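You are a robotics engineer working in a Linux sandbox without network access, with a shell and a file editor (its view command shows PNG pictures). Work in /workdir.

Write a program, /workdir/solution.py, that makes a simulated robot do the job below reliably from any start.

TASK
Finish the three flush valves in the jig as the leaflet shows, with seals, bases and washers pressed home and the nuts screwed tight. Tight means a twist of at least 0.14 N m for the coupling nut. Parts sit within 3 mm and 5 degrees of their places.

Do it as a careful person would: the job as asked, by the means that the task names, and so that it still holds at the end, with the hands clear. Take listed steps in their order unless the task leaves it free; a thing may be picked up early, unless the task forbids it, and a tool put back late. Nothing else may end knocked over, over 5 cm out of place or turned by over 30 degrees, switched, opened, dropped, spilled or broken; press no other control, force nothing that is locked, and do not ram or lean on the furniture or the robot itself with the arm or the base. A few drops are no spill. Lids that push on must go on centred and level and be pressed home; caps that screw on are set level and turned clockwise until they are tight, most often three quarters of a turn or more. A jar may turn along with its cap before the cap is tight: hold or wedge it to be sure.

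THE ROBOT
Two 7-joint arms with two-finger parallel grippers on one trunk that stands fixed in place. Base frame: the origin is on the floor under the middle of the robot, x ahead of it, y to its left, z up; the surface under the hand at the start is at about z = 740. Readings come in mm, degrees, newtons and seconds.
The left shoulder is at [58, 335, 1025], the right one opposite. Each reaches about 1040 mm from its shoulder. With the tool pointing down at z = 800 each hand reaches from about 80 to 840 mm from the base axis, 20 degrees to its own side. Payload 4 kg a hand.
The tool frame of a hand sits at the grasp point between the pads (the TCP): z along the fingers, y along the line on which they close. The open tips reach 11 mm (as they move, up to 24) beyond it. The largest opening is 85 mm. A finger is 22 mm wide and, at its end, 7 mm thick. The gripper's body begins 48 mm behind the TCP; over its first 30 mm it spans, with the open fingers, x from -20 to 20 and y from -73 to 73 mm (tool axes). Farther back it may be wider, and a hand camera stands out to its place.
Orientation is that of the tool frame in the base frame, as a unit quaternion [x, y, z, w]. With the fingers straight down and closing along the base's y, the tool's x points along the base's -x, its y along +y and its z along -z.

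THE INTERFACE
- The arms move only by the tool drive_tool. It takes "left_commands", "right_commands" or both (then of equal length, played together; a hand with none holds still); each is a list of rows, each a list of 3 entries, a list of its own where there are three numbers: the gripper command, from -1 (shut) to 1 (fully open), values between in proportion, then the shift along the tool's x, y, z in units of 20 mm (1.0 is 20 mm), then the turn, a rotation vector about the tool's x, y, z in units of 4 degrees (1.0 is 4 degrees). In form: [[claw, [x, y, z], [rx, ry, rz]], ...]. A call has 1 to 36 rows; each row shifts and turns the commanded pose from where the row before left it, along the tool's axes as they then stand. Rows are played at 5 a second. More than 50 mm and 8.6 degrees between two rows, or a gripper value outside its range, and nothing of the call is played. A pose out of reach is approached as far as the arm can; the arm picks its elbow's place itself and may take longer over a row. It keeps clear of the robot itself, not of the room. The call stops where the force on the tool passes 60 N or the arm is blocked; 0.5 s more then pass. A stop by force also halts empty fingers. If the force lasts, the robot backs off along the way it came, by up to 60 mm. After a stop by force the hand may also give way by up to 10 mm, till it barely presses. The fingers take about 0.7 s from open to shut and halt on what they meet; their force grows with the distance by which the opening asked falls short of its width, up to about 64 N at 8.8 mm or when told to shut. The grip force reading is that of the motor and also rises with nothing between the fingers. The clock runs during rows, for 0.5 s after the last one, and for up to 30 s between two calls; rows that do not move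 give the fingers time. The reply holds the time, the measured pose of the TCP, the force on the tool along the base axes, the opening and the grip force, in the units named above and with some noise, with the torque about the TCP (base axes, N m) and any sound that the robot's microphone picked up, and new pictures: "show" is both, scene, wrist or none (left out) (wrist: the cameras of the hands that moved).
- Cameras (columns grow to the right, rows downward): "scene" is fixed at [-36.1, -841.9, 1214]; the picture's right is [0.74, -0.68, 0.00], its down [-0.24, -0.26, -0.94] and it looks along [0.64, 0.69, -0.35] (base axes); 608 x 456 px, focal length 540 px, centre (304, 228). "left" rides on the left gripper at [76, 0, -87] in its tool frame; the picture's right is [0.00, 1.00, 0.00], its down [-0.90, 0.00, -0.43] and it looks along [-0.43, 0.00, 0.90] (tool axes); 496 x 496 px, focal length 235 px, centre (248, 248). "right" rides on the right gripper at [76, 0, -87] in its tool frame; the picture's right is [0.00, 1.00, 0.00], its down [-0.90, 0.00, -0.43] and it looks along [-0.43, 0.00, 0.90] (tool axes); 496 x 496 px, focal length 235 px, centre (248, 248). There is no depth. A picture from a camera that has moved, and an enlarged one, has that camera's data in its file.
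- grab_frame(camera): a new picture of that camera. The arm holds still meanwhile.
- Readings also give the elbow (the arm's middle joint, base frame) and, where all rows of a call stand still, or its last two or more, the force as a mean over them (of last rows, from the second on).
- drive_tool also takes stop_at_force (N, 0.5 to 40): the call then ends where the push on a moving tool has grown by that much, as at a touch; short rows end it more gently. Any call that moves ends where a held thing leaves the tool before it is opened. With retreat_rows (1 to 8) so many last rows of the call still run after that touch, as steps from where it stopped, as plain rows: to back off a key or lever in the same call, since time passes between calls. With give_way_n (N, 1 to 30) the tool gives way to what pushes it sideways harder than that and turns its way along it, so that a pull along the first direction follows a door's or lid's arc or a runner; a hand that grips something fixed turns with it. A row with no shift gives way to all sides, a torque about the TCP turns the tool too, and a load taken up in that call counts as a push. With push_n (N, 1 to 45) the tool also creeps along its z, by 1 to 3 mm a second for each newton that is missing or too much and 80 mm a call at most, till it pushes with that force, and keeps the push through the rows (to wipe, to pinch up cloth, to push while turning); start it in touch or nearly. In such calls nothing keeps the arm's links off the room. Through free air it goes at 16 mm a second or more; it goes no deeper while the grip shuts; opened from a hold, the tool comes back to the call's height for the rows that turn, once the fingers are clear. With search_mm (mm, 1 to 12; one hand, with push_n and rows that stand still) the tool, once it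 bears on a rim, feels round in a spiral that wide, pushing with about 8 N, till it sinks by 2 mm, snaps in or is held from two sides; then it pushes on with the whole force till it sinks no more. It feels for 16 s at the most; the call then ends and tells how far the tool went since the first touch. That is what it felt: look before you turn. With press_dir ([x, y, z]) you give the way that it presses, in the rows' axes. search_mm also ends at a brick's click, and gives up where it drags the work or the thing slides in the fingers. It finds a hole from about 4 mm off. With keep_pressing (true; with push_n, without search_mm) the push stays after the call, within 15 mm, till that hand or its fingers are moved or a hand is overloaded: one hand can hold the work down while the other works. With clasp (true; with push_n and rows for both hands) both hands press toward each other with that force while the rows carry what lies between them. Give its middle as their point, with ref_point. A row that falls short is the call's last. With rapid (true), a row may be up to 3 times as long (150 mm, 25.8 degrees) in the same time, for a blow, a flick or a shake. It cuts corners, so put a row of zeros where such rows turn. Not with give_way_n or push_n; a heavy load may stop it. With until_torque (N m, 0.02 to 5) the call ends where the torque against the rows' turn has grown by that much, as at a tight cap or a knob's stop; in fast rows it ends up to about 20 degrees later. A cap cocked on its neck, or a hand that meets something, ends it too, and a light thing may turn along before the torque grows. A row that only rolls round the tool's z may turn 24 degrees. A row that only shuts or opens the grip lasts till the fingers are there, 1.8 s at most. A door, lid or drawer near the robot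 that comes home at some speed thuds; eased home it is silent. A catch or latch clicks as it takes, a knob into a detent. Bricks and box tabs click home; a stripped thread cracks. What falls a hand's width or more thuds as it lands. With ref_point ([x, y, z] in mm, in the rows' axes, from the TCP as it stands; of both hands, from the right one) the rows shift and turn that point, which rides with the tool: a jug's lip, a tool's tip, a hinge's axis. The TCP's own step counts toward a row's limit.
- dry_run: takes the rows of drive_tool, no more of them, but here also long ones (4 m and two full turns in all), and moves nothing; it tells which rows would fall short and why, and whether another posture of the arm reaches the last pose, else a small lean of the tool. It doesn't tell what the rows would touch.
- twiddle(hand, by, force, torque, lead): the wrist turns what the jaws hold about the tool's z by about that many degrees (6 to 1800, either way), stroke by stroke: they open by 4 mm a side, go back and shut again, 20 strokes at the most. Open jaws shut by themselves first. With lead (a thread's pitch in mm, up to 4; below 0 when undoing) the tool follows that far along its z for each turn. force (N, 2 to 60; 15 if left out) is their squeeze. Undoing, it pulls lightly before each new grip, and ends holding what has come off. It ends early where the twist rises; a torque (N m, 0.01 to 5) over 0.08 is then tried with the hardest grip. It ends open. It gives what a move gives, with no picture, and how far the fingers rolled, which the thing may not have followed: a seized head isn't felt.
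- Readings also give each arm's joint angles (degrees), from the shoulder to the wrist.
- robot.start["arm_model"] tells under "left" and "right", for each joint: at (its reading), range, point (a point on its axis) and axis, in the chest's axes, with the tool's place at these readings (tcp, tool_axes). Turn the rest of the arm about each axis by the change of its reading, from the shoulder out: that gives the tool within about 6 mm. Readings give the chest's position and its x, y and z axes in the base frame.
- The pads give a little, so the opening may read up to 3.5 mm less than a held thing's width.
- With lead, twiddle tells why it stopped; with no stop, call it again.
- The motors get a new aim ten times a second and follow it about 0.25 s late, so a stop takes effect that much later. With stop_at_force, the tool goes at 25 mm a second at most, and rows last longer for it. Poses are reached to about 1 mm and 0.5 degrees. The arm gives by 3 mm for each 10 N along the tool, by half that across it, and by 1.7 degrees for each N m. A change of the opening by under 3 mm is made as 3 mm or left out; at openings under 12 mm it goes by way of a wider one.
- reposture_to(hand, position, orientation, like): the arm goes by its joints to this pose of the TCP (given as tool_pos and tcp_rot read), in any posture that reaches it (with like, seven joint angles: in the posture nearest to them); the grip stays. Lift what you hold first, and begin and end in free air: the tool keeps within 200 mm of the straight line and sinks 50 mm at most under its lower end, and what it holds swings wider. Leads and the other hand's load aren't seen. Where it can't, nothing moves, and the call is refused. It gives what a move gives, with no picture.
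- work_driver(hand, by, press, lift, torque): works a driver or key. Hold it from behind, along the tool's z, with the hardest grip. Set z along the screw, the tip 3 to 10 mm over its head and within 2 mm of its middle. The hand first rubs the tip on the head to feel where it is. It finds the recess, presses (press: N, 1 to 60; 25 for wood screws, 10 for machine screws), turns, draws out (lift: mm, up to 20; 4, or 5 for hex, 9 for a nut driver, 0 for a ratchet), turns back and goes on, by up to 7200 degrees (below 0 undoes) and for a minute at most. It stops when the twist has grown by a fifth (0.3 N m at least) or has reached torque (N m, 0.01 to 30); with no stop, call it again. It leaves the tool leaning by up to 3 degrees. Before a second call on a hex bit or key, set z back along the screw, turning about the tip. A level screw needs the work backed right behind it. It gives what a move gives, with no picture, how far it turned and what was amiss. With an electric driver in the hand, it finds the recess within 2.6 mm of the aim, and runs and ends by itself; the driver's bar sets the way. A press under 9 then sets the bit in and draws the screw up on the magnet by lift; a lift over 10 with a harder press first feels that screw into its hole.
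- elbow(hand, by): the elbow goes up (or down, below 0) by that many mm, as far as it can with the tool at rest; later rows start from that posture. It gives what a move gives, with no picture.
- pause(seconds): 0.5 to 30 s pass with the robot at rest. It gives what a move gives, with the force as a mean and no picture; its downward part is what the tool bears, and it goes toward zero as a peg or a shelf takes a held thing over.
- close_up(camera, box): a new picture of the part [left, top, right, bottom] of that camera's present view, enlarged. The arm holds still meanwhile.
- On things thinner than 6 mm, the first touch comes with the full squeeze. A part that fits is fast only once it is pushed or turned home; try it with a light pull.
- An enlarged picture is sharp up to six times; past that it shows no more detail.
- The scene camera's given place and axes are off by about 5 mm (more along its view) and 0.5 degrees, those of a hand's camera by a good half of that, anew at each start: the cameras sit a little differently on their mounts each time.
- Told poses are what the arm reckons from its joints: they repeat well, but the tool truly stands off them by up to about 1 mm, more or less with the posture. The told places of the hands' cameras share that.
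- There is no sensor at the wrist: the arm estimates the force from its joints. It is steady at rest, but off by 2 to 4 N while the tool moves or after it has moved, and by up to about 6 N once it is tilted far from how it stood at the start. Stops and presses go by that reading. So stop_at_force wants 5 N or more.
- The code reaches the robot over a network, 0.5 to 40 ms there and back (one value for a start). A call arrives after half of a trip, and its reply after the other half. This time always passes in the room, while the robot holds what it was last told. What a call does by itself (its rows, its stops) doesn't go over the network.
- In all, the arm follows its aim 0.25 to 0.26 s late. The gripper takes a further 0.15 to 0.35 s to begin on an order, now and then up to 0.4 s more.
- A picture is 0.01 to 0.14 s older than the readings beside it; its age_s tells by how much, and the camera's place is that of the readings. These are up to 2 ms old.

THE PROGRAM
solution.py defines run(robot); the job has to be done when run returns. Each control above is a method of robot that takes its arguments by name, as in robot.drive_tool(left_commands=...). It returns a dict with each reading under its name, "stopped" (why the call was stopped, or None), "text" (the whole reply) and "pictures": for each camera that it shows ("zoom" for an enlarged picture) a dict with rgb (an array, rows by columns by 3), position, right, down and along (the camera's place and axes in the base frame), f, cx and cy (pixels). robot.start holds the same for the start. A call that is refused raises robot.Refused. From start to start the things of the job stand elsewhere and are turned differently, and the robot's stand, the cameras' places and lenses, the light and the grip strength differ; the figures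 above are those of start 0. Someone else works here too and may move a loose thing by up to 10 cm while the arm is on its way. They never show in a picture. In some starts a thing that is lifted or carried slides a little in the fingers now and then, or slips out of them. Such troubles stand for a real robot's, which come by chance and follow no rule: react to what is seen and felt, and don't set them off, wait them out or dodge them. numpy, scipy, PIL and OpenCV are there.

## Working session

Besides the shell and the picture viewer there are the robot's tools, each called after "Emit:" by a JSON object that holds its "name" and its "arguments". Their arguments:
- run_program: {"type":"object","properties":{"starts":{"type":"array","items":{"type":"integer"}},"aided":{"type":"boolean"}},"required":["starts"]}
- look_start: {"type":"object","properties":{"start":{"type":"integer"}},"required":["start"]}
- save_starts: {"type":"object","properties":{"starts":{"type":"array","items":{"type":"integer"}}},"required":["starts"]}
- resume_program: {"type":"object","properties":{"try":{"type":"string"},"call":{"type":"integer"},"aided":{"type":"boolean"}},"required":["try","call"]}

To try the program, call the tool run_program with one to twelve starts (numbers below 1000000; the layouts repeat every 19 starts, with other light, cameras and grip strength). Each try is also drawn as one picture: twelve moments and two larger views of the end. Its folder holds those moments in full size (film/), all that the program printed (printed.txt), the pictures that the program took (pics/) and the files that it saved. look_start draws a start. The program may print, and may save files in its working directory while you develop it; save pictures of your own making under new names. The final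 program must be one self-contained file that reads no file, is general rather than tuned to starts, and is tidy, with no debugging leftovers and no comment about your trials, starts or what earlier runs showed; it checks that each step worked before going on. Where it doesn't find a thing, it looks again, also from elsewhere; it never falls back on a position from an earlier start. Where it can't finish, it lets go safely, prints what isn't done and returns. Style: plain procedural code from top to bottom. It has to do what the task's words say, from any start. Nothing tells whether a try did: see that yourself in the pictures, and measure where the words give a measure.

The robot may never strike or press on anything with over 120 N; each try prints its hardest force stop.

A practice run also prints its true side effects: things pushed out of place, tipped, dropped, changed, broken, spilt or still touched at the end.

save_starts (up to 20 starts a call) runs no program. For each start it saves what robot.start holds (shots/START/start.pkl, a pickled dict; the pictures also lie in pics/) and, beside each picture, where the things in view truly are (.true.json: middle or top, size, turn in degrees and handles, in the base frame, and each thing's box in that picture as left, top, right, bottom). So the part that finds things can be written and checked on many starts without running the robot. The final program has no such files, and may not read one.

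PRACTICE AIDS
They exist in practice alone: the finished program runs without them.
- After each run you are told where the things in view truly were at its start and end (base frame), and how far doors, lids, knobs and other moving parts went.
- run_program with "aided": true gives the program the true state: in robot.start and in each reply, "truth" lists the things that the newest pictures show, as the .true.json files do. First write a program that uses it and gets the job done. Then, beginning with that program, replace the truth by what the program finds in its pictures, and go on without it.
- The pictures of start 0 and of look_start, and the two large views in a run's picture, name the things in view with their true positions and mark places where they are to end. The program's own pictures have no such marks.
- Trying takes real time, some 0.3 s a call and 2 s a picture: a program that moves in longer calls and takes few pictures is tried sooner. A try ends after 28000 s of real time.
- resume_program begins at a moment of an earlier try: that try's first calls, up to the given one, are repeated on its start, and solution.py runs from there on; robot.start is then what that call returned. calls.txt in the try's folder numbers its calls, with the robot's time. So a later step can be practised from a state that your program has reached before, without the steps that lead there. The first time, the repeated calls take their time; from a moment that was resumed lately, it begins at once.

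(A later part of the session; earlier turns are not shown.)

Emit:
{"name": "run_program", "arguments": {"starts": [1,0,2], "aided": true}}

```text
start 1: the program ran to its end; ended at 89 s after 40 calls; force stops 0; side effects: vj valve3 is still touched; picture: runs/026_start1/film.png
truly, at the start (base frame, mm): unsealed flush valve middle [449.0, 485.0, 776.0], turned -91.0 degrees; unsealed flush valve middle [461.0, 374.0, 776.0], turned -88.0 degrees; unsealed flush valve middle [473.0, 263.0, 776.0], turned -85.0 degrees; orange seal middle [279.0, -176.0, 761.0], turned -83.0 degrees; valve base middle [634.0, 9.0, 782.0], turned -26.0 degrees; rubber washer middle [369.0, -166.0, 759.0], turned -83.0 degrees; coupling nut middle [289.0, -40.0, 750.0], turned 162.0 degrees; orange seal middle [292.0, -284.0, 761.0], turned -83.0 degrees; valve base middle [682.0, -338.0, 782.0], turned 102.0 degrees; rubber washer middle [381.0, -273.0, 759.0], turned -83.0 degrees; coupling nut middle [579.0, -310.0, 750.0], turned -123.0 degrees; orange seal middle [304.0, -391.0, 761.0], turned -83.0 degrees; valve base middle [694.0, -191.0, 782.0], turned 158.0 degrees; rubber washer middle [394.0, -381.0, 759.0], turned -83.0 degrees; coupling nut middle [498.0, -433.0, 750.0], turned -76.0 degrees; unsealed valve stem middle [461.0, 262.0, 775.0], slid to -0.0 (shut 0.0, open -32.0)
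truly, at the end (base frame, mm): unsealed flush valve middle [449.0, 485.0, 776.0], turned -91.0 degrees; unsealed flush valve middle [461.0, 374.0, 776.0], turned -88.0 degrees; unsealed flush valve middle [475.0, 264.0, 776.0], turned -85.0 degrees; orange seal middle [279.0, -176.0, 761.0], turned -83.0 degrees; valve base middle [634.0, 9.0, 782.0], turned -26.0 degrees; rubber washer middle [369.0, -166.0, 759.0], turned -83.0 degrees; coupling nut middle [289.0, -40.0, 750.0], turned 162.0 degrees; orange seal middle [292.0, -284.0, 761.0], turned -83.0 degrees; valve base middle [682.0, -338.0, 782.0], turned 102.0 degrees; rubber washer middle [381.0, -273.0, 759.0], turned -83.0 degrees; coupling nut middle [579.0, -310.0, 750.0], turned -123.0 degrees; orange seal middle [304.0, -391.0, 761.0], turned -83.0 degrees; valve base middle [694.0, -191.0, 782.0], turned 158.0 degrees; rubber washer middle [394.0, -381.0, 759.0], turned -83.0 degrees; coupling nut middle [498.0, -433.0, 750.0], turned -76.0 degrees; unsealed valve stem middle [461.0, 263.0, 775.0], slid to -1.0 (shut 0.0, open -32.0)
truly, parts that move: unsealed valve stem slides from 0 (shut) to -32 (open) mm: -0 at the start, -1 to -0 on the way, -1 at the end
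CRASH ValueError('The truth value of an array with more than one element is ambiguous. Use a.any() or a.all()') fetch
steps done 0 real 73 s

start 0: the program ran to its end; ended at 86 s after 38 calls; force stops 0; side effects: vj valve3 is still touched; picture: runs/026_start0/film.png
truly, at the start (base frame, mm): unsealed flush valve middle [599.0, 535.0, 776.0], turned -91.0 degrees; unsealed flush valve middle [611.0, 424.0, 776.0], turned -88.0 degrees; unsealed flush valve middle [623.0, 313.0, 776.0], turned -85.0 degrees; orange seal middle [432.0, -150.0, 761.0], turned -91.0 degrees; valve base middle [846.0, -28.0, 782.0], turned 122.0 degrees; rubber washer middle [522.0, -152.0, 759.0], turned -91.0 degrees; coupling nut middle [529.0, 158.0, 750.0], turned 70.0 degrees; orange seal middle [430.0, -258.0, 761.0], turned -91.0 degrees; valve base middle [655.0, -130.0, 782.0], turned 51.0 degrees; rubber washer middle [520.0, -260.0, 759.0], turned -91.0 degrees; coupling nut middle [758.0, -272.0, 750.0], turned -45.0 degrees; orange seal middle [427.0, -366.0, 761.0], turned -91.0 degrees; valve base middle [805.0, -440.0, 782.0], turned -133.0 degrees; rubber washer middle [517.0, -368.0, 759.0], turned -91.0 degrees; coupling nut middle [627.0, -425.0, 750.0], turned -103.0 degrees; unsealed valve stem middle [611.0, 312.0, 775.0], slid to -0.0 (shut 0.0, open -32.0)
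truly, at the end (base frame, mm): unsealed flush valve middle [599.0, 535.0, 776.0], turned -91.0 degrees; unsealed flush valve middle [611.0, 424.0, 776.0], turned -88.0 degrees; unsealed flush valve middle [624.0, 316.0, 776.0], turned -87.0 degrees; orange seal middle [432.0, -150.0, 761.0], turned -91.0 degrees; valve base middle [846.0, -28.0, 782.0], turned 122.0 degrees; rubber washer middle [522.0, -152.0, 759.0], turned -91.0 degrees; coupling nut middle [529.0, 158.0, 750.0], turned 70.0 degrees; orange seal middle [430.0, -258.0, 761.0], turned -91.0 degrees; valve base middle [655.0, -130.0, 782.0], turned 51.0 degrees; rubber washer middle [520.0, -260.0, 759.0], turned -91.0 degrees; coupling nut middle [758.0, -272.0, 750.0], turned -45.0 degrees; orange seal middle [427.0, -366.0, 761.0], turned -91.0 degrees; valve base middle [805.0, -440.0, 782.0], turned -133.0 degrees; rubber washer middle [517.0, -368.0, 759.0], turned -91.0 degrees; coupling nut middle [627.0, -425.0, 750.0], turned -103.0 degrees; unsealed valve stem middle [611.0, 316.0, 775.0], slid to -0.3 (shut 0.0, open -32.0)
truly, parts that move: unsealed valve stem slides from 0 (shut) to -32 (open) mm: -0 at the start, -0.3 to -0 on the way, -0.3 at the end
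CRASH ValueError('The truth value of an array with more than one element is ambiguous. Use a.any() or a.all()') fetch
steps done 0 real 71 s

start 2: the program ran to its end; ended at 91 s after 40 calls; force stops 0; side effects: vj valve3 is still touched; picture: runs/026_start2/film.png
truly, at the start (base frame, mm): unsealed flush valve middle [549.0, 485.0, 776.0], turned -91.0 degrees; unsealed flush valve middle [561.0, 374.0, 776.0], turned -88.0 degrees; unsealed flush valve middle [573.0, 263.0, 776.0], turned -85.0 degrees; orange seal middle [397.0, -168.0, 761.0], turned -92.0 degrees; valve base middle [799.0, -305.0, 782.0], turned 17.0 degrees; rubber washer middle [486.0, -172.0, 759.0], turned -92.0 degrees; coupling nut middle [464.0, -61.0, 750.0], turned -73.0 degrees; orange seal middle [392.0, -276.0, 761.0], turned -92.0 degrees; valve base middle [861.0, -89.0, 782.0], turned -179.0 degrees; rubber washer middle [482.0, -280.0, 759.0], turned -92.0 degrees; coupling nut middle [587.0, -240.0, 750.0], turned 35.0 degrees; orange seal middle [388.0, -384.0, 761.0], turned -92.0 degrees; valve base middle [693.0, -483.0, 782.0], turned 68.0 degrees; rubber washer middle [477.0, -388.0, 759.0], turned -92.0 degrees; coupling nut middle [530.0, -527.0, 750.0], turned 65.0 degrees; seal board middle [437.0, -278.0, 752.0], turned -92.0 degrees
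truly, at the end (base frame, mm): unsealed flush valve middle [549.0, 485.0, 776.0], turned -91.0 degrees; unsealed flush valve middle [561.0, 374.0, 776.0], turned -88.0 degrees; unsealed flush valve middle [576.0, 265.0, 776.0], turned -84.0 degrees; orange seal middle [397.0, -168.0, 761.0], turned -92.0 degrees; valve base middle [799.0, -305.0, 782.0], turned 17.0 degrees; rubber washer middle [486.0, -172.0, 759.0], turned -92.0 degrees; coupling nut middle [464.0, -61.0, 750.0], turned -73.0 degrees; orange seal middle [392.0, -276.0, 761.0], turned -92.0 degrees; valve base middle [861.0, -89.0, 782.0], turned -179.0 degrees; rubber washer middle [482.0, -280.0, 759.0], turned -92.0 degrees; coupling nut middle [587.0, -240.0, 750.0], turned 35.0 degrees; orange seal middle [388.0, -384.0, 761.0], turned -92.0 degrees; valve base middle [693.0, -483.0, 782.0], turned 68.0 degrees; rubber washer middle [477.0, -388.0, 759.0], turned -92.0 degrees; coupling nut middle [530.0, -527.0, 750.0], turned 65.0 degrees; unsealed valve stem middle [561.0, 264.0, 775.0], slid to -1.8 (shut 0.0, open -32.0)
truly, parts that move: unsealed valve stem slides from 0 (shut) to -32 (open) mm: -0 at the start, -1.8 to -0 on the way, -1.8 at the end
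CRASH ValueError('The truth value of an array with more than one element is ambiguous. Use a.any() or a.all()') fetch
steps done 0 real 71 s
```

```bash
cd /workdir && wc -l src/*.py && cat mk.sh && cat src/a_head.py src/b_arm.py
```

```text
  144 src/a_head.py
  166 src/b_arm.py
  174 src/c_move.py
  234 src/d_see.py
  273 src/e_find.py
  514 src/f_steps.py
  109 src/z_debug.py
 1614 total
#!/bin/bash
# ./mk.sh [state.pkl] [extra files]
cat src/[a-x]_*.py src/z_debug.py > solution.py
for f in "$@"; do
  case $f in
    *.pkl) python3 -c "import sys,zlib,base64;print('STATE=%r'%base64.b64encode(zlib.compress(open('$f','rb').read())))" >> solution.py;;
    *) cat $f >> solution.py;;
  esac
done
python3 -m py_compile solution.py
"""Assembles three flush valves in their jig: valves, seals, bases, washers, nuts.

Lengths are in mm and angles in degrees. A pose is a pair (position, rotation matrix). A round
part is a pair (centre, axis) with a profile of (radius, height) corners. The hands work with
their cameras on top and lean away from the shoulder, which is what brings the jig within reach.
"""
from types import SimpleNamespace

import cv2
import numpy as np
from scipy.optimize import least_squares
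from scipy.spatial.transform import Rotation

HANDS = ("left", "right")
UP = np.array([0.0, 0.0, 1.0])
TABLE = 740.0


def valve_profile(drop):
    """The valve with its stem slid down by drop."""
    cap = [(0, -159), (14.3, -159), (14.3, -130), (12, -130)]
    body = [(12, -59.7), (15.2, -59.7), (15.2, -57.5), (23, -56), (27.5, -53.3), (32.3, -46.5), (33.5, -38), (34.6, 46),
            (38.6, 46), (38.6, 59), (35.4, 59), (34, 57.6), (32, 0), (29.6, 0)]
    post = [(29.6, 53.6), (10, 53.6), (10, 75.7), (6, 75.7), (6, 79.6), (0, 79.6)]
    return [(r, h - drop) for r, h in cap] + body + [(r, h - drop) for r, h in post]


# Profiles of the parts as they stand in the finished valve.
PROFILE = {
    "valve": valve_profile(0),
    "hanging valve": valve_profile(32),
    "seal": [(6, 0), (29, 0), (29, 2.2), (10, 3.5), (6, 3.5)],
    "base": [(28.5, 0), (33, 0), (33, 8), (38.8, 8), (38.8, 12), (28.6, 12), (28.6, 28), (38.8, 28), (38.8, 32),
             (23, 32), (23, 82.2), (22.3, 83), (19.5, 83), (19.5, 28), (28.5, 28)],
    "washer": [(23.7, 0), (31.8, 0), (31.8, 6), (23.7, 6)],
    "nut": [(23.8, 0), (28.9, 0), (28.9, 17.6), (28.2, 19.2), (26.6, 19.9), (20.4, 19.9), (20.4, 14), (23.8, 14)],
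}

# The middle line of the loop on the valve's stem, as (radius, height).
LOOP = [(17, -136.5), (43, -136.5), (43, -153), (17, -153)]

# Each part's colour, rings (radius, height) that have this colour, and rings round it that have not.
LOOKS = {
    "valve": ("white", [(27, -45), (29, -15), (29, 15), (33, 52), (10, -145)],
              [(48, -35), (48, 20), (30, -80), (30, -110), (25, 85)]),
    "seal": ("orange", [(14, 2), (24, 2)], [(35, 2)]),
    "base": ("white", [(21, 81), (19, 64), (19, 48), (33, 31), (34, 10)], [(47, 2), (47, 30), (33, 83)]),
    "washer": ("black", [(27, 4), (28.5, 5)], [(16, 3), (38, 3)]),
    "nut": ("white", [(24.5, 19), (26, 10)], [(35, 1), (35, 19), (9, 10)]),
}

# The parts in the leaflet's order. Heights count from the zero of the part's profile.
#   laid: its height over the table, and tip: its angle to the vertical, as it is laid out
#   home: its height over the valve's middle when assembled; bulk: cylinders (radius, from, to) that hold it
#   at: the height where it is gripped; pads: the same point in the tool frame
#   open, shut: the openings asked for before and in the grip; size: its width in the grip
#   frame: the radius of a picture that shows it; sure: the least share of its outline that must be found
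PART = {
    "valve": SimpleNamespace(laid=35.5, tip=86.5, home=0, at=33, pads=(0, 0, 0), open=85, shut=55, size=68.5, frame=85,
                             sure=0.45, bulk=[(35, -60, 46), (39, 46, 59), (10, 59, 80), (15, -159, -60)]),
    "seal": SimpleNamespace(laid=19, tip=0, home=75.7, at=1.5, pads=(-2, 0, 12.5), open=75, shut=48, size=58, frame=45,
                            sure=0.55, bulk=[(29, 0, 4)]),
    "base": SimpleNamespace(laid=0, tip=0, home=51.5, at=62, pads=(0, 0, 6), open=70, shut=0, size=46.4, frame=55,
                            sure=0.5, bulk=[(39, 0, 35), (23, 35, 83)]),
    "washer": SimpleNamespace(laid=16, tip=0, home=86.5, at=3, pads=(-3, 0, 14.8), open=78, shut=50, size=64, frame=45,
                              sure=0.45, bulk=[(32, 0, 6)]),
    "nut": SimpleNamespace(laid=0, tip=0, home=123.5, at=13, pads=(-1, 0, 11.5), open=78, shut=0, size=58, frame=42,
                           sure=0.42, bulk=[(29, 0, 20)]),
}

# A valve in its cup: the heights over the table of its middle and of the seat that it can tip on.
VALVE_HEIGHT, SEAT_HEIGHT = 169.5, 115.0
NUT_PITCH = 2.0

# The jig: x points from its open front to its back wall, the origin lies under the middle cup.
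CUP_PITCH, CUP_RADIUS, CUP_BORE, CUP_TOP, CUP_FOOT = 105.0, 43.4, 38.2, 154.0, 103.0

# Edges of one half of the open gripper as its own camera sees them, in the tool frame.
GRIPPER_EDGES = [
    (9.69, -48.79, 9.50, 9.52, -43.46, 9.31), (8.10, -42.45, 10.89, -7.94, -42.48, 10.97),
    (-11.10, -42.65, 8.11, -10.90, -42.53, -24.08), (7.34, -55.35, -3.72, 7.15, -55.56, -22.79),
    (16.65, -29.98, -48.05, 16.57, -20.43, -59.21), (17.33, -38.23, -56.39, 17.56, -28.11, -68.24),
    (10.26, -14.57, -48.26, 10.13, -7.93, -48.19), (10.15, -6.81, -48.48, 10.16, -0.83, -50.09),
    (7.06, -66.14, -32.99, 7.23, -60.46, -31.07), (-11.75, -61.73, -41.26, -12.32, -59.87, -58.18),
]
CAMERA_PLACE = np.array([76.2, 0.0, -86.6])
CAMERA_AXES = np.array([[0, 1, 0], [-0.9026, 0, -0.4305], [-0.4305, 0, 0.9026]]).T

# The robot's own columns as (x, y, top, radius): one under each shoulder and one under its head.
COLUMNS = [(60, 330, 1070, 50), (60, -330, 1070, 50), (-90, 0, 1700, 110)]
job = SimpleNamespace()


class Trouble(Exception):
    """A step did not work out."""


# ---------------------------------------------------------------- geometry

def unit(v):
    v = np.asarray(v, float)
    return v / (np.linalg.norm(v, axis=-1, keepdims=True) + 1e-12)


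def turn(axis, degrees):
    return Rotation.from_rotvec(unit(axis) * np.radians(degrees)).as_matrix()


def rotvec(rot):
    return np.degrees(Rotation.from_matrix(rot).as_rotvec())


def swing(a, b):
    """The shortest rotation that takes direction a to direction b."""
    return turn(np.cross(a, b), angle(a, b))


def angle(a, b):
    return np.degrees(np.arccos(np.clip(unit(a) @ unit(b), -1, 1)))


def bearing(v):
    return np.degrees(np.arctan2(v[1], v[0]))


def wrap(degrees):
    return (degrees + 180) % 360 - 180


def level(degrees):
    return np.array([np.cos(np.radians(degrees)), np.sin(np.radians(degrees)), 0.0])


def axes_about(axis):
    """A rotation matrix whose z is the given axis."""
    z = unit(axis)
    x = unit(np.cross([0, 1, 0] if abs(z[1]) < 0.9 else [1, 0, 0], z))
    return np.column_stack([x, np.cross(z, x), z])


def aim(heading, lean):
    """Tool axes with the fingers leaning from the vertical toward a heading, the camera on top."""
    return turn(UP, heading) @ turn([0, 1, 0], -lean) @ np.diag([1.0, -1.0, -1.0])


# ---------------------------------------------------------------- the arms and their room

def spin_z(t):
    c, s, o = np.cos(t), np.sin(t), np.zeros_like(t)
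    return np.stack([c, -s, o, s, c, o, o, o, o + 1], -1).reshape(np.shape(t) + (3, 3))


def spin_y(t):
    c, s, o = np.cos(t), np.sin(t), np.zeros_like(t)
    return np.stack([c, o, s, o, o + 1, o, -s, o, c], -1).reshape(np.shape(t) + (3, 3))


def other(hand):
    return HANDS[hand == "left"]


def read_arm(hand):
    """Reduces the arm's model to a shoulder, an elbow and a wrist."""
    model = job.robot.start["arm_model"][hand]
    shoulder, elbow, wrist = (np.array(model["point"][i]) for i in (1, 3, 5))
    tool = np.array(model["tool_axes"]).T
    along = [UP, elbow - shoulder, wrist - elbow, tool[:, 2]]
    signs = np.ones(7)
    signs[::2] = [np.sign(np.dot(model["axis"][2 * i], along[i])) for i in range(4)]
    rot = np.eye(3)
    for i, q in enumerate(np.radians(model["at"]) * signs):
        rot = rot @ (spin_y(q) if i % 2 else spin_z(q))
    return SimpleNamespace(
        shoulder=shoulder + job.robot.start["chest position"], upper=np.linalg.norm(along[1]),
        fore=np.linalg.norm(along[2]), hand=np.linalg.norm(model["tcp"] - wrist), signs=signs,
        twist=spin_z(np.radians(bearing((rot.T @ tool)[:, 0]))), range=np.array(model["range"]))


def joint_margin(arm, q):
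    """Degrees left before a joint's end or a stretched elbow or wrist."""
    ends = np.minimum(q - arm.range[:, 0], arm.range[:, 1] - q).min(-1)
    return np.minimum(ends, np.minimum(q[..., 5] + 5, q[..., 3] - 12))


def posture(hand, pos, rot):
    """The best elbow-up posture for a pose, as (margin, joint angles, elbow)."""
    arm = job.arm[hand]
    span = pos - rot[:, 2] * arm.hand - arm.shoulder
    length = np.linalg.norm(span)
    bend = (length ** 2 - arm.upper ** 2 - arm.fore ** 2) / (2 * arm.upper * arm.fore)
    if abs(bend) >= 1:
        return -10 - abs(length - arm.upper - arm.fore) / 5, None, arm.shoulder + span * 0.55
    ahead = (length ** 2 + arm.upper ** 2 - arm.fore ** 2) / (2 * length)
    side = unit(np.cross(UP, span)) * np.sign(arm.shoulder[1])
    above = unit(UP - span * span[2] / length ** 2)
    swivel = np.arange(-20.0, 61, 10)
    out = np.cos(np.radians(swivel))[:, None] * above + np.sin(np.radians(swivel))[:, None] * side
    elbow = ahead * span / length + np.sqrt(arm.upper ** 2 - ahead ** 2) * out
    q = np.zeros((len(swivel), 7))
    q[:, 0], q[:, 1] = np.arctan2(elbow[:, 1], elbow[:, 0]), np.arccos(elbow[:, 2] / arm.upper)
    frame = spin_z(q[:, 0]) @ spin_y(q[:, 1])
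    fore = np.einsum("nij,ni->nj", frame, span - elbow)
    q[:, 2], q[:, 3] = np.arctan2(fore[:, 1], fore[:, 0]), np.arccos(bend)
    rest = (frame @ spin_z(q[:, 2]) @ spin_y(q[:, 3])).transpose(0, 2, 1) @ rot @ arm.twist.T
    q[:, 4], q[:, 5] = np.arctan2(rest[:, 1, 2], rest[:, 0, 2]), np.arccos(np.clip(rest[:, 2, 2], -1, 1))
    q[:, 6] = np.arctan2(rest[:, 2, 1], -rest[:, 2, 0])
    q = np.degrees(q) * arm.signs
    margin = joint_margin(arm, q)
    best = np.argmax(np.minimum(margin, 35) - 0.15 * abs(swivel - 15))
    return margin[best], q[best], arm.shoulder + elbow[best]


def forward(hand, q):
    """Tool positions, tool axes and elbows for rows of joint angles."""
    arm = job.arm[hand]
    t = (np.radians(q) * arm.signs).T
    upper = spin_z(t[0]) @ spin_y(t[1])
    fore = upper @ spin_z(t[2]) @ spin_y(t[3])
    tool = fore @ spin_z(t[4]) @ spin_y(t[5]) @ spin_z(t[6]) @ arm.twist
    elbow = arm.shoulder + arm.upper * upper[..., 2]
    return elbow + arm.fore * fore[..., 2] + arm.hand * tool[..., 2], tool, elbow


def tip_reach(opening):
    """How far the finger tips stand beyond the TCP."""
    return 11 + np.sqrt(57.15 ** 2 - (opening / 2 - 4.9) ** 2) - 43.0


def hand_balls(opening):
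    """Balls (x, y, z, radius) that fill the hand, in the tool frame."""
    pad, tip = opening / 2, tip_reach(opening)
    half = [(x, pad + 3.5, tip - z, 3.5) for x in (-7.5, 7.5) for z in (3.5, 18, 33)]
    half += [(x, pad + 9, tip - z, 5) for x in (-3, 3) for z in (13, 28)]
    knuckle = np.array([60.0, -66 - 0.3 * opening])
    for t in (0, 0.33, 0.67, 1):
        y, z = (1 - t) * np.array([pad + 21, tip - 48]) + t * knuckle
        half += [(x, y, z, 9) for x in (-8, 8)]
    half += [(x, y, z, 8) for x in (-10, 10) for y, z in ((pad + 5, tip - 43), (pad / 2 + 9, -55), (7, -57))]
    half += [(0, 20, -85, 28), (58, 28, -153, 20)]
    middle = [(78, 0, -102, 21), (52, 0, -114, 12), (58, 0, -153, 20), (-42, 0, -93, 16), (-42, 0, -115, 16)]
    middle += [(0, 0, -z, 40) for z in range(120, 260, 35)] + [(0, 0, -290, 50), (0, 0, -320, 52)]
    half = np.array(half)
    return np.vstack([half, half * [1, -1, 1, 1], middle])


def rod(a, b, radius):
    a, b = np.asarray(a, float), np.asarray(b, float)
    return (a + b) / 2, axes_about(b - a), np.array([radius, np.linalg.norm(b - a) / 2])


def box(origin, rot, low, high):
    low, high = np.asarray(low, float), np.asarray(high, float)
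    return origin + rot @ (low + high) / 2, rot, (high - low) / 2


def part_solids(kind, centre, axis):
    return [rod(centre + low * axis, centre + high * axis, radius) for radius, low, high in PART[kind].bulk]


def part_balls(kind, centre, axis):
    """Small balls all over a part. A carried valve's stem slides out, and its loop stands off."""
    bulk = PART[kind].bulk + [(45, -191, -135)] * (kind == "valve")
    rings = [arc([0, 0, h], radius - 3, count=10)[0] for radius, low, high in bulk
             for h in np.linspace(low + 3, high - 3, 1 + int((high - low) / 18))]
    points = centre + np.vstack(rings) @ axes_about(axis).T
    return np.column_stack([points, np.full(len(points), 3.0)])


def distance(solid, points):
    middle, rot, half = solid
    d = abs((points - middle) @ rot)
    if len(half) == 2:
        d = np.column_stack([np.hypot(d[:, 0], d[:, 1]), d[:, 2]])
    d -= half
    return np.linalg.norm(np.maximum(d, 0), axis=1) + np.minimum(d.max(1), 0)


def arm_solids(hand):
    pos, rot = pose(hand)
    elbow, wrist = np.array(job.now[hand + "_elbow"]), pos - rot[:, 2] * job.arm[hand].hand
    return [rod(job.arm[hand].shoulder, elbow, 55), rod(elbow, wrist, 55), rod(wrist, pos - rot[:, 2] * 100, 50),
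            box(pos, rot, (-58, -75, -175), (100, 75, -40)), box(pos, rot, (-12, -55, -40), (12, 55, 22))]


def clearance(hand, pos, rot, elbow, balls, skip=()):
    """For rows of tool poses and elbows, how far hand, load and arm stay from all known things."""
    arm = job.arm[hand]
    wrist = pos - rot[:, :, 2] * arm.hand
    links = [wrist + t * (elbow - wrist) for t in (0.2, 0.4, 0.6, 0.8, 1)] + [(2 * elbow + arm.shoulder) / 3]
    points = np.concatenate([pos[:, None] + balls[:, :3] @ rot.transpose(0, 2, 1), np.stack(links, 1)], 1)
    radii = np.r_[balls[:, 3], [55] * len(links)]
    gaps = np.full(points.shape[:2], 1000.0) if "table" in skip else points[..., 2] - TABLE
    trunk = [rod((x, y, 0), (x, y, top), radius) for x, y, top, radius in COLUMNS]
    for name, solids in {**job.solids, "arm": arm_solids(other(hand)), "trunk": trunk}.items():
        for solid in () if name in skip else solids:
            gaps = np.minimum(gaps, distance(solid, points.reshape(-1, 3)).reshape(gaps.shape))
    return (gaps - radii).min(1)


def rate(hand, poses, balls, skip=(), gap=12):
    """How good each pose is, by the joints' margin and the clearance. Poses that cannot be taken get below -50."""
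    margins, _, elbows = zip(*[posture(hand, *p) for p in poses])
    pos, rot, margins = np.array([p for p, _ in poses]), np.array([r for _, r in poses]), np.array(margins)
    gaps = clearance(hand, pos, rot, np.array(elbows), balls, skip)
    return np.minimum(margins - 20, 0) + 2 * np.minimum(gaps - gap, 0) - 100 * ((margins < 4) | (gaps < 1))


def rate_all(hand, groups, balls, skip=(), gap=12):
    """The rating of the worst pose in each group."""
    return rate(hand, [p for group in groups for p in group], balls, skip, gap).reshape(len(groups), -1).min(1)
```

```bash
cd /workdir && cat src/c_move.py src/d_see.py
```

```text
# ---------------------------------------------------------------- moving

def pose(hand):
    return (np.array(job.now[hand + "_tool_pos"], float),
            Rotation.from_quat(job.now[hand + "_tcp_rot"]).as_matrix())


def force(hand):
    return np.array(job.now[hand + "_ft_force"], float)


def width(hand):
    return job.now[hand + "_width"]


def drive(hand, poses, **options):
    """Plays the poses as rows. Returns why the arm stopped early, or None."""
    pos, rot = job.aim[hand]
    claw = float(np.clip(job.opening[hand] / 42.5 - 1, -1, 1))
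    rows = []
    for to_pos, to_rot in poses:
        rows.append([claw, (rot.T @ (to_pos - pos) / 20).tolist(), (rotvec(rot.T @ to_rot) / 4).tolist()])
        pos, rot = to_pos, to_rot
    for first in range(0, len(rows), 36):
        job.now = job.robot.drive_tool(**{hand + "_commands": rows[first:first + 36]}, **options)
        why = job.now["stopped"] or ("out of reach" if "out of reach" in job.now["text"] else None)
        if why:
            break
    off = np.linalg.norm(pose(hand)[0] - pos) > 1.5 or np.linalg.norm(rotvec(pose(hand)[1].T @ rot)) > 0.6
    job.aim[hand] = pose(hand) if why or off or "push_n" in options else (pos, rot)
    return why


def between(start, end, step, sweep):
    """Poses along a straight line, at most step mm and sweep degrees apart, without the start."""
    spin = rotvec(start[1].T @ end[1])
    count = int(max(1, np.ceil(np.linalg.norm(end[0] - start[0]) / step), np.ceil(np.linalg.norm(spin) / sweep)))
    return [(start[0] + (end[0] - start[0]) * t, start[1] @ turn(spin, np.linalg.norm(spin) * t))
            for t in np.arange(1, count + 1) / count]


def slide(hand, pos=None, rot=None, step=25, **options):
    start = job.aim[hand]
    end = (start[0] if pos is None else np.asarray(pos, float), start[1] if rot is None else rot)
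    return drive(hand, between(start, end, step, min(7.5, step / 2)), **options)


def shift(hand, by, step=25, **options):
    return slide(hand, job.aim[hand][0] + by, step=step, **options)


def grip(hand, opening):
    job.opening[hand] = opening
    drive(hand, [job.aim[hand]])
    return width(hand)


def glide(hand, pos=None, rot=None, step=25):
    """A short straight move that has to get there."""
    if slide(hand, pos, rot, step):
        raise Trouble(f"the {hand} hand was stopped short")


def settle(hand, pos, rot):
    """Goes the last bit to a pose and takes out what the arm falls short by."""
    glide(hand, pos, rot, 6)
    miss = pos - pose(hand)[0]
    if np.linalg.norm(miss) > 0.5:
        shift(hand, miss)


def revolve(hand, centre, axis, degrees, feed=0.0, step=7.5, **options):
    """Turns the hand about an axis and shifts it along the axis by feed."""
    pos, rot = job.aim[hand]
    count = max(1, int(np.ceil(abs(degrees) / step)))
    spins = [(turn(axis, degrees * t), feed * t) for t in np.arange(1, count + 1) / count]
    return drive(hand, [(centre + spin @ (pos - centre) + axis * along, spin @ rot) for spin, along in spins], **options)


def heard(sound):
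    return any(row.startswith("heard:") and sound in row for row in job.now["text"].splitlines())


def rest(seconds=0.5):
    job.now = job.robot.pause(seconds=seconds)


def within_reach(hand, pos, rot, near=310, far=700):
    """The position, moved level toward or away from the shoulder till the wrist is within reach."""
    arm = job.arm[hand]
    span = pos - rot[:, 2] * arm.hand - arm.shoulder
    wanted = np.clip(np.linalg.norm(span), near, far)
    out = np.sqrt(max(wanted ** 2 - span[2] ** 2, 0))
    return pos + unit(span * [1, 1, 0]) * (out - np.hypot(span[0], span[1]))


def outline_balls(hand):
    balls, held = hand_balls(width(hand)), job.held[hand]
    return np.vstack([balls, part_balls(held.kind, held.centre, held.axis)]) if held else balls


def joints(hand):
    return np.array(job.now[hand + "_joint angles"], float)


def joint_line(hand, a, b, step):
    """Stops (position, rotation, joint angles) from a to b with the joints turning evenly, and the elbows."""
    t = np.linspace(0, 1, 2 + int(np.max(abs(b[2] - a[2]) * [1, 1, 0.8, 1, 0.6, 0.6, 0.25]) / step))[:, None]
    q = a[2] + t * (b[2] - a[2])
    pos, rot, elbow = forward(hand, q)
    return pos + (1 - t) * (a[0] - pos[0]) + t * (b[0] - pos[-1]), rot, q, elbow


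def plan_route(hand, start, end, balls):
    """Stops that lead from start to end through free air: straight, over the top, or round about."""
    def stop(pos, rot):
        pos = within_reach(hand, pos, rot)
        margin, q, _ = posture(hand, pos, rot)
        return (pos, rot, q) if margin > 5 else None

    def clear(a, b):
        pos, rot, _, elbow = joint_line(hand, a, b, 2.0)
        needed = np.full(len(pos), 25.0)
        for (at, _, _), gap in zip((start, end), end_gaps):
            needed = np.minimum(needed, gap - 3 + 0.15 * np.linalg.norm(pos - at, axis=1))
        return (clearance(hand, pos, rot, elbow, balls) >= needed).all()

    def length(stops):
        return sum(abs(b[2] - a[2]).max() + 15 for a, b in zip(stops, stops[1:]))

    pos, rot, _, elbow = joint_line(hand, start, end, 1000)
    end_gaps = clearance(hand, pos, rot, elbow, balls)
    ways = [(0, 0), (0, 90), (0, 180), (0, 300), (80, 40), (160, 80), (240, 160)]
    outs, ins = ([[e]] + [[e, stop(e[0] - back * e[1][:, 2] + up * UP, e[1])] for back, up in ways[1:]] for e in (start, end))
    outs, ins = ([way for way in side if len(way) == 1 or way[1] and clear(*way)] for side in (outs, ins))
    for a, b in sorted(((a, b) for a in outs for b in ins), key=lambda pair: length(pair[0] + pair[1][::-1])):
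        if clear(a[-1], b[-1]):
            return a + b[::-1]
    chance = np.random.default_rng(0)
    for count in range(250):
        pos, rot, _ = forward(hand, start[2] + chance.uniform(0, 1) * (end[2] - start[2]))
        rot = turn(UP, chance.normal(0, 25)) @ rot @ turn([0, 1, 0], chance.normal(0, 20))
        via = stop(pos + chance.normal([-30, 0, 80], 70 + count / 3), rot)
        if via and clear(via, via):
            first, last = (next((way for way in side[:4] + side[:3:-1][:4] if clear(way[-1], via)), None) for side in (outs, ins))
            if first and last:
                return first + [via] + last[::-1]
            outs += [first + [via]] if first else []
            ins += [last + [via]] if last else []
    raise Trouble(f"there is no clear way for the {hand} hand")


def travel(hand, pos, rot, opening=None):
    """Takes the hand through free air to a pose, by its joints so that the elbow stays up."""
    pos = np.asarray(pos, float)
    margin, q, _ = posture(hand, pos, rot)
    if margin < 0:
        raise Trouble(f"a pose is out of the {hand} arm's reach")
    if opening is not None and opening < width(hand) - 3:
        grip(hand, opening)
    route = plan_route(hand, (*pose(hand), joints(hand)), (pos, rot, q), outline_balls(hand))
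    for a, b in zip(route, route[1:]):
        for at, axes, like, _ in list(zip(*joint_line(hand, a, b, 55)))[1:]:
            try:
                job.now = job.robot.reposture_to(hand=hand, position=at.tolist(), like=like.tolist(),
                                                 orientation=Rotation.from_matrix(axes).as_quat().tolist())
            except job.robot.Refused:
                raise Trouble(f"the {hand} arm cannot go where it has to") from None
            job.aim[hand] = pose(hand)
            if job.now["stopped"]:
                raise Trouble(f"the {hand} hand was stopped on its way")
    if opening is not None and opening > width(hand) + 3:
        grip(hand, opening)

# ---------------------------------------------------------------- pictures and outlines

def view_of(hand, picture):
    """A picture with its camera's place, corrected for how the camera sits on its mount."""
    axes = np.column_stack([picture[k] for k in ("right", "down", "along")])
    place, tilt = job.mount[hand]
    rgb = np.asarray(picture["rgb"], np.float32)
    return SimpleNamespace(hand=hand, eye=picture["position"] + axes @ place, axes=axes @ tilt, f=picture["f"],
                           centre=np.array([picture["cx"], picture["cy"]]), rgb=rgb,
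                           tone=cv2.GaussianBlur(16 * np.sqrt(rgb), (0, 0), 0.8), tool=pose(hand), opening=width(hand))


def project(view, points):
    d = (np.asarray(points, float) - view.eye) @ view.axes
    return view.centre + view.f * d[..., :2] / np.maximum(d[..., 2:], 1e-3)


def sample(image, pixels):
    """Image values at pixel positions of any shape."""
    flat = (pixels.reshape(-1, 2) - 0.5).astype(np.float32)
    padded = np.resize(flat, (-(-len(flat) // 1024), 1024, 2))
    values = cv2.remap(image, padded[..., 0], padded[..., 1], cv2.INTER_LINEAR, borderMode=cv2.BORDER_REPLICATE)
    return values.reshape((-1,) + image.shape[2:])[:len(flat)].reshape(pixels.shape[:-1] + image.shape[2:])


def in_picture(view, pixels):
    return ((pixels > 3) & (pixels < np.array(view.rgb.shape[1::-1]) - 3)).all(-1)


def snap(hand):
    return view_of(hand, job.robot.grab_frame(camera=hand)["pictures"][hand])


def zoom(hand, point, radius):
    """An enlarged picture of a ball in the room."""
    pos, rot = pose(hand)
    full = job.robot.start["pictures"][hand]
    d = (rot.T @ (point - pos) - CAMERA_PLACE) @ CAMERA_AXES - job.mount[hand][0]
    size = full["rgb"].shape[0]
    half = np.clip(full["f"] * radius / max(d[2], 1) * np.linalg.norm(d) / max(d[2], 1), size / 12, size / 2)
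    u, v = np.clip([full["cx"], full["cy"]] + full["f"] * d[:2] / max(d[2], 1), half, size - half)
    reply = job.robot.close_up(camera=hand, box=[int(u - half), int(v - half), int(u + half), int(v + half)])
    return view_of(hand, reply["pictures"]["zoom"])


def line(a, b, count=12):
    """Points and tangents along a straight edge."""
    a, b = np.asarray(a, float), np.asarray(b, float)
    return a + np.linspace(0.05, 0.95, count)[:, None] * (b - a), np.tile(unit(b - a), (count, 1))


def arc(centre, radius, start=0, end=360, count=36):
    t = np.radians(np.linspace(start, end, count, endpoint=False))
    ring = np.column_stack([np.cos(t), np.sin(t), 0 * t])
    return centre + radius * ring, np.cross(UP, ring)


def joined(edges):
    return np.vstack([e[0] for e in edges]), np.vstack([e[1] for e in edges])


def hidden_by(kind, centre, axis, points, eye, shrink=0.5):
    """Which of the points a round part hides from the eye."""
    profile = np.array(PROFILE[kind], float)
    low = profile[:, 1].min() - 4
    body = np.zeros((int(4 * (np.ptp(profile[:, 1]) + 8)), int(4 * (profile[:, 0].max() + 4))), np.uint8)
    cv2.fillPoly(body, [np.round(4 * (profile - [0, low])).astype(np.int32)], 1)
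    kernel = np.ones((1 + int(8 * abs(shrink)),) * 2, np.uint8)
    body = cv2.erode(body, kernel) if shrink > 0 else cv2.dilate(body, kernel)
    frame = axes_about(axis)
    points, eye = (points - centre) @ frame, (eye - centre) @ frame
    rays = points[:, None] + unit(eye - points)[:, None] * np.arange(2.0, 200)[:, None]
    rows = np.clip(4 * (rays[..., 2] - low) + 0.5, 0, body.shape[0] - 1).astype(int)
    columns = np.clip(4 * np.hypot(rays[..., 0], rays[..., 1]) + 0.5, 0, body.shape[1] - 1).astype(int)
    return body[rows, columns].any(1)


def hidden_by_hand(view, points):
    pos, rot = view.tool
    balls = hand_balls(view.opening)
    balls = balls[balls[:, 2] > -90]
    centres, rays = pos + balls[:, :3] @ rot.T - view.eye, points - view.eye
    depth = np.linalg.norm(rays, axis=1)
    along = unit(rays) @ centres.T
    off = np.sqrt(np.maximum((centres ** 2).sum(1) - along ** 2, 0))
    return ((off < balls[:, 3] + 3) & (along < depth[:, None]) & (along > 0)).any(1)


def contour(kind, centre, axis, eye, step=2.0, creases=True):
    """Points and tangents of the edges that a round part shows to the eye."""
    profile, frame = np.array(PROFILE[kind], float), axes_about(axis)
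    sides = np.roll(profile, -1, 0) - profile
    normals = unit(sides[:, ::-1] * [1, -1])
    x, y, height = (eye - centre) @ frame
    out, toward = np.hypot(x, y) + 1e-6, np.arctan2(y, x)
    edges = []
    for i, (r, h) in enumerate(profile):
        if r > 0:
            points, tangents = arc([0, 0, h], r, count=max(12, int(6.3 * r / step)))
            lit = [n[0] * (points[:, :2] @ [x, y] / r - r) + n[1] * (height - h) > 0 for n in (normals[i - 1], normals[i])]
            seen = (lit[0] != lit[1]) | (lit[0] & lit[1] & (creases and normals[i - 1] @ normals[i] < 0.3))
            edges.append((points[seen], tangents[seen]))
        if abs(normals[i, 0]) > 0.05 and 2 * r + sides[i, 0] > 0:
            grazing = (r - normals[i, 1] * (height - h) / normals[i, 0]) / out
            for t in toward + np.array([1, -1]) * np.arccos(grazing) if abs(grazing) < 1 else ():
                a, b = ([q * np.cos(t), q * np.sin(t), z] for q, z in (profile[i], profile[i] + sides[i]))
                edges.append(line(a, b, max(1, int(np.linalg.norm(sides[i]) / step))))
    points, tangents = joined(edges)
    points, tangents = centre + points @ frame.T, tangents @ frame.T
    seen = ~hidden_by(kind, centre, axis, points, eye)
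    return points[seen], tangents[seen]


def edge_profiles(view, points, tangents, offsets):
    """How strong an edge lies at each offset (pixels) across each model edge."""
    at = project(view, points)
    along = unit(project(view, points + 0.1 * tangents) - at)
    across = along[:, ::-1] * [1, -1]
    steps = np.r_[offsets[0] - 0.5, offsets, offsets[-1] + 0.5]
    grid = at[:, None] + across[:, None] * steps[:, None]
    tones = sum(sample(view.tone, grid + k * along[:, None]) for k in (-1.5, 0, 1.5)) / 3
    return at, across, np.linalg.norm(tones[:, 2:] - tones[:, :-2], axis=2) * in_picture(view, at)[:, None]


def match_edges(view, points, tangents, reach):
    """For each model point the nearby edge in the picture: its place, normal and weight."""
    offsets = np.arange(-reach - 0.5, reach + 0.51, 0.5)
    at, across, strength = edge_profiles(view, points, tangents, offsets)
    peaks = (strength[:, 1:-1] >= strength[:, :-2]) & (strength[:, 1:-1] >= strength[:, 2:])
    merit = np.sqrt(strength[:, 1:-1]) * np.exp(-0.5 * (offsets[1:-1] / reach) ** 2) * peaks
    k, rows = merit.argmax(1) + 1, np.arange(len(points))
    a, b, c = (strength[rows, k + j] for j in (-1, 0, 1))
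    found = offsets[k] + 0.5 * np.clip(0.5 * (a - c) / np.minimum(a - 2 * b + c, -1e-6), -1, 1)
    return at + across * found[:, None], across, np.clip((b - 2) / 10, 0, 1) * (merit.max(1) > 0)


def search_edges(view, points, tangents, shifts):
    """Of the given shifts of a model, the one that lays it best on the picture's edges: (merit, shift)."""
    jumps = project(view, points + shifts[:, None]) - project(view, points)
    reach = np.ceil(np.linalg.norm(jumps, axis=2).max()) + 2
    _, across, strength = edge_profiles(view, points, tangents, np.arange(-reach, reach + 0.1, 0.5))
    strength = cv2.GaussianBlur(np.sqrt(np.clip(strength - 1.5, 0, 25)).astype(np.float32), (0, 1), 2.5)
    columns = np.round(2 * ((jumps * across).sum(2) + reach)).astype(int)
    merit = strength[np.arange(len(points)), columns].mean(1)
    return merit.max(), shifts[merit.argmax()]


def fit_edges(views, models, moved, spread, reaches, start=None):
    """Fits parameters x so that moved(x, points) lies on the edges in all views.

    spread is how far each parameter is expected to be from zero. Returns x and the share of
    the model that found its edge."""
    x = np.zeros(len(spread)) if start is None else np.array(start, float)
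    for reach in reaches:
        matches = [match_edges(v, moved(x, p), moved(x, p + t) - moved(x, p), reach) for v, (p, t) in zip(views, models)]
        weights = np.concatenate([m[2] for m in matches])

        def misses(y):
            return np.concatenate([((project(v, moved(y, p)) - at) * across).sum(1)
                                   for v, (p, _), (at, across, _) in zip(views, models, matches)])

        for _ in range(3):
            trust = weights / np.sqrt(1 + (misses(x) / max(reach / 4, 0.6)) ** 2)
            x = least_squares(lambda y: np.r_[misses(y) * trust, 2 * y / spread], x, method="lm", max_nfev=30).x
    return x, float(np.mean((abs(misses(x)) < 1.5) & (weights > 0.15)))


def grid(*extents):
    """All points of a grid, given as (half size, step) for each axis."""
    ticks = [np.arange(-int(half / step), int(half / step) + 1) * step for half, step in extents]
    return np.stack(np.meshgrid(*ticks, indexing="ij"), -1).reshape(-1, len(extents)).astype(float)


def fit_part(views, kind, centre, axis, slack=(4, 4, 2), lean=2.0, covers=(), heights=(-1000, 1000),
             frame=np.eye(3), tip=0):
    """Refines the place of a round part: (centre, axis, share of its outline that was found).

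    slack is how far off it may be along the axes of frame and tip how far it may be tipped about
    the frame's y, covers are parts that may hide it, and heights is the stretch of it that counts."""
    def visible(view):
        points, tangents = contour(kind, centre, axis, view.eye)
        height = (points - centre) @ axis
        keep = in_picture(view, project(view, points)) & (height >= heights[0]) & (height <= heights[1])
        keep &= ~hidden_by_hand(view, points)
        for cover in covers:
            keep &= ~hidden_by(*cover, points, view.eye, -1.0)
        return points[keep], tangents[keep]

    def moved(x, points):
        tip = Rotation.from_rotvec(np.radians(axes_about(axis)[:, :2] @ x[3:])).as_matrix()
        return pivot + (points - pivot) @ tip.T + frame @ x[:3]

    centre, axis, slack = np.array(centre, float), unit(axis), np.array(slack, float)
    first = visible(views[0])
    if len(first[0]) < 20:
        return centre, axis, 0.0
    height = np.mean((first[0] - centre) @ axis)
    shifts = grid(*[(s, max(s / 7, 0.6)) for s in slack]) @ frame.T
    pivot, upright, guesses = centre + axis * height, axis, []
    for degrees in grid((tip, 2.0))[:, 0]:
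        axis = turn(frame[:, 1], degrees) @ upright
        centre = pivot - axis * height
        merit, best = search_edges(views[0], *visible(views[0]), shifts)
        guesses.append((merit, centre + best, axis))
    _, centre, axis = max(guesses, key=lambda guess: guess[0])
    for reaches in ((8, 6), (4, 3, 2.5)):
        models = [visible(view) for view in views]
        if min(len(m[0]) for m in models) < 20:
            return centre, axis, 0.0
        pivot = centre + axis * np.mean((models[0][0] - centre) @ axis)
        x, share = fit_edges(views, models, moved, np.r_[np.maximum(slack / 2, 0.02), lean, lean], reaches)
        centre, axis = moved(x, centre), unit(moved(x, centre + axis) - moved(x, centre))
    return centre, axis, share


def calibrate(hand, picture):
    """Finds how the camera sits on its mount from the outline of the open gripper."""
    job.mount[hand] = np.zeros(3), np.eye(3)
    view = view_of(hand, picture)
    view.eye, view.axes = np.zeros(3), np.eye(3)
    points, tangents = joined([line(np.multiply(e[:3], side), np.multiply(e[3:], side), 10)
                               for e in GRIPPER_EDGES for side in ([1, 1, 1], [1, -1, 1])])
    model = (points - CAMERA_PLACE) @ CAMERA_AXES, tangents @ CAMERA_AXES

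    def moved(x, p):
        return (p - x[:3]) @ Rotation.from_rotvec(np.radians(x[3:])).as_matrix()

    start = -search_edges(view, *model, grid((5.6, 0.7), (5.6, 0.7), (11, 1.0)))[1]
    x, share = fit_edges([view], [model], moved, np.array([10, 10, 20, 1.2, 1.2, 1.2]), (6, 4, 3, 2), np.r_[start, 0, 0, 0])
    if share > 0.6:
        job.mount[hand] = x[:3], Rotation.from_rotvec(np.radians(x[3:])).as_matrix()
    return share > 0.6
```

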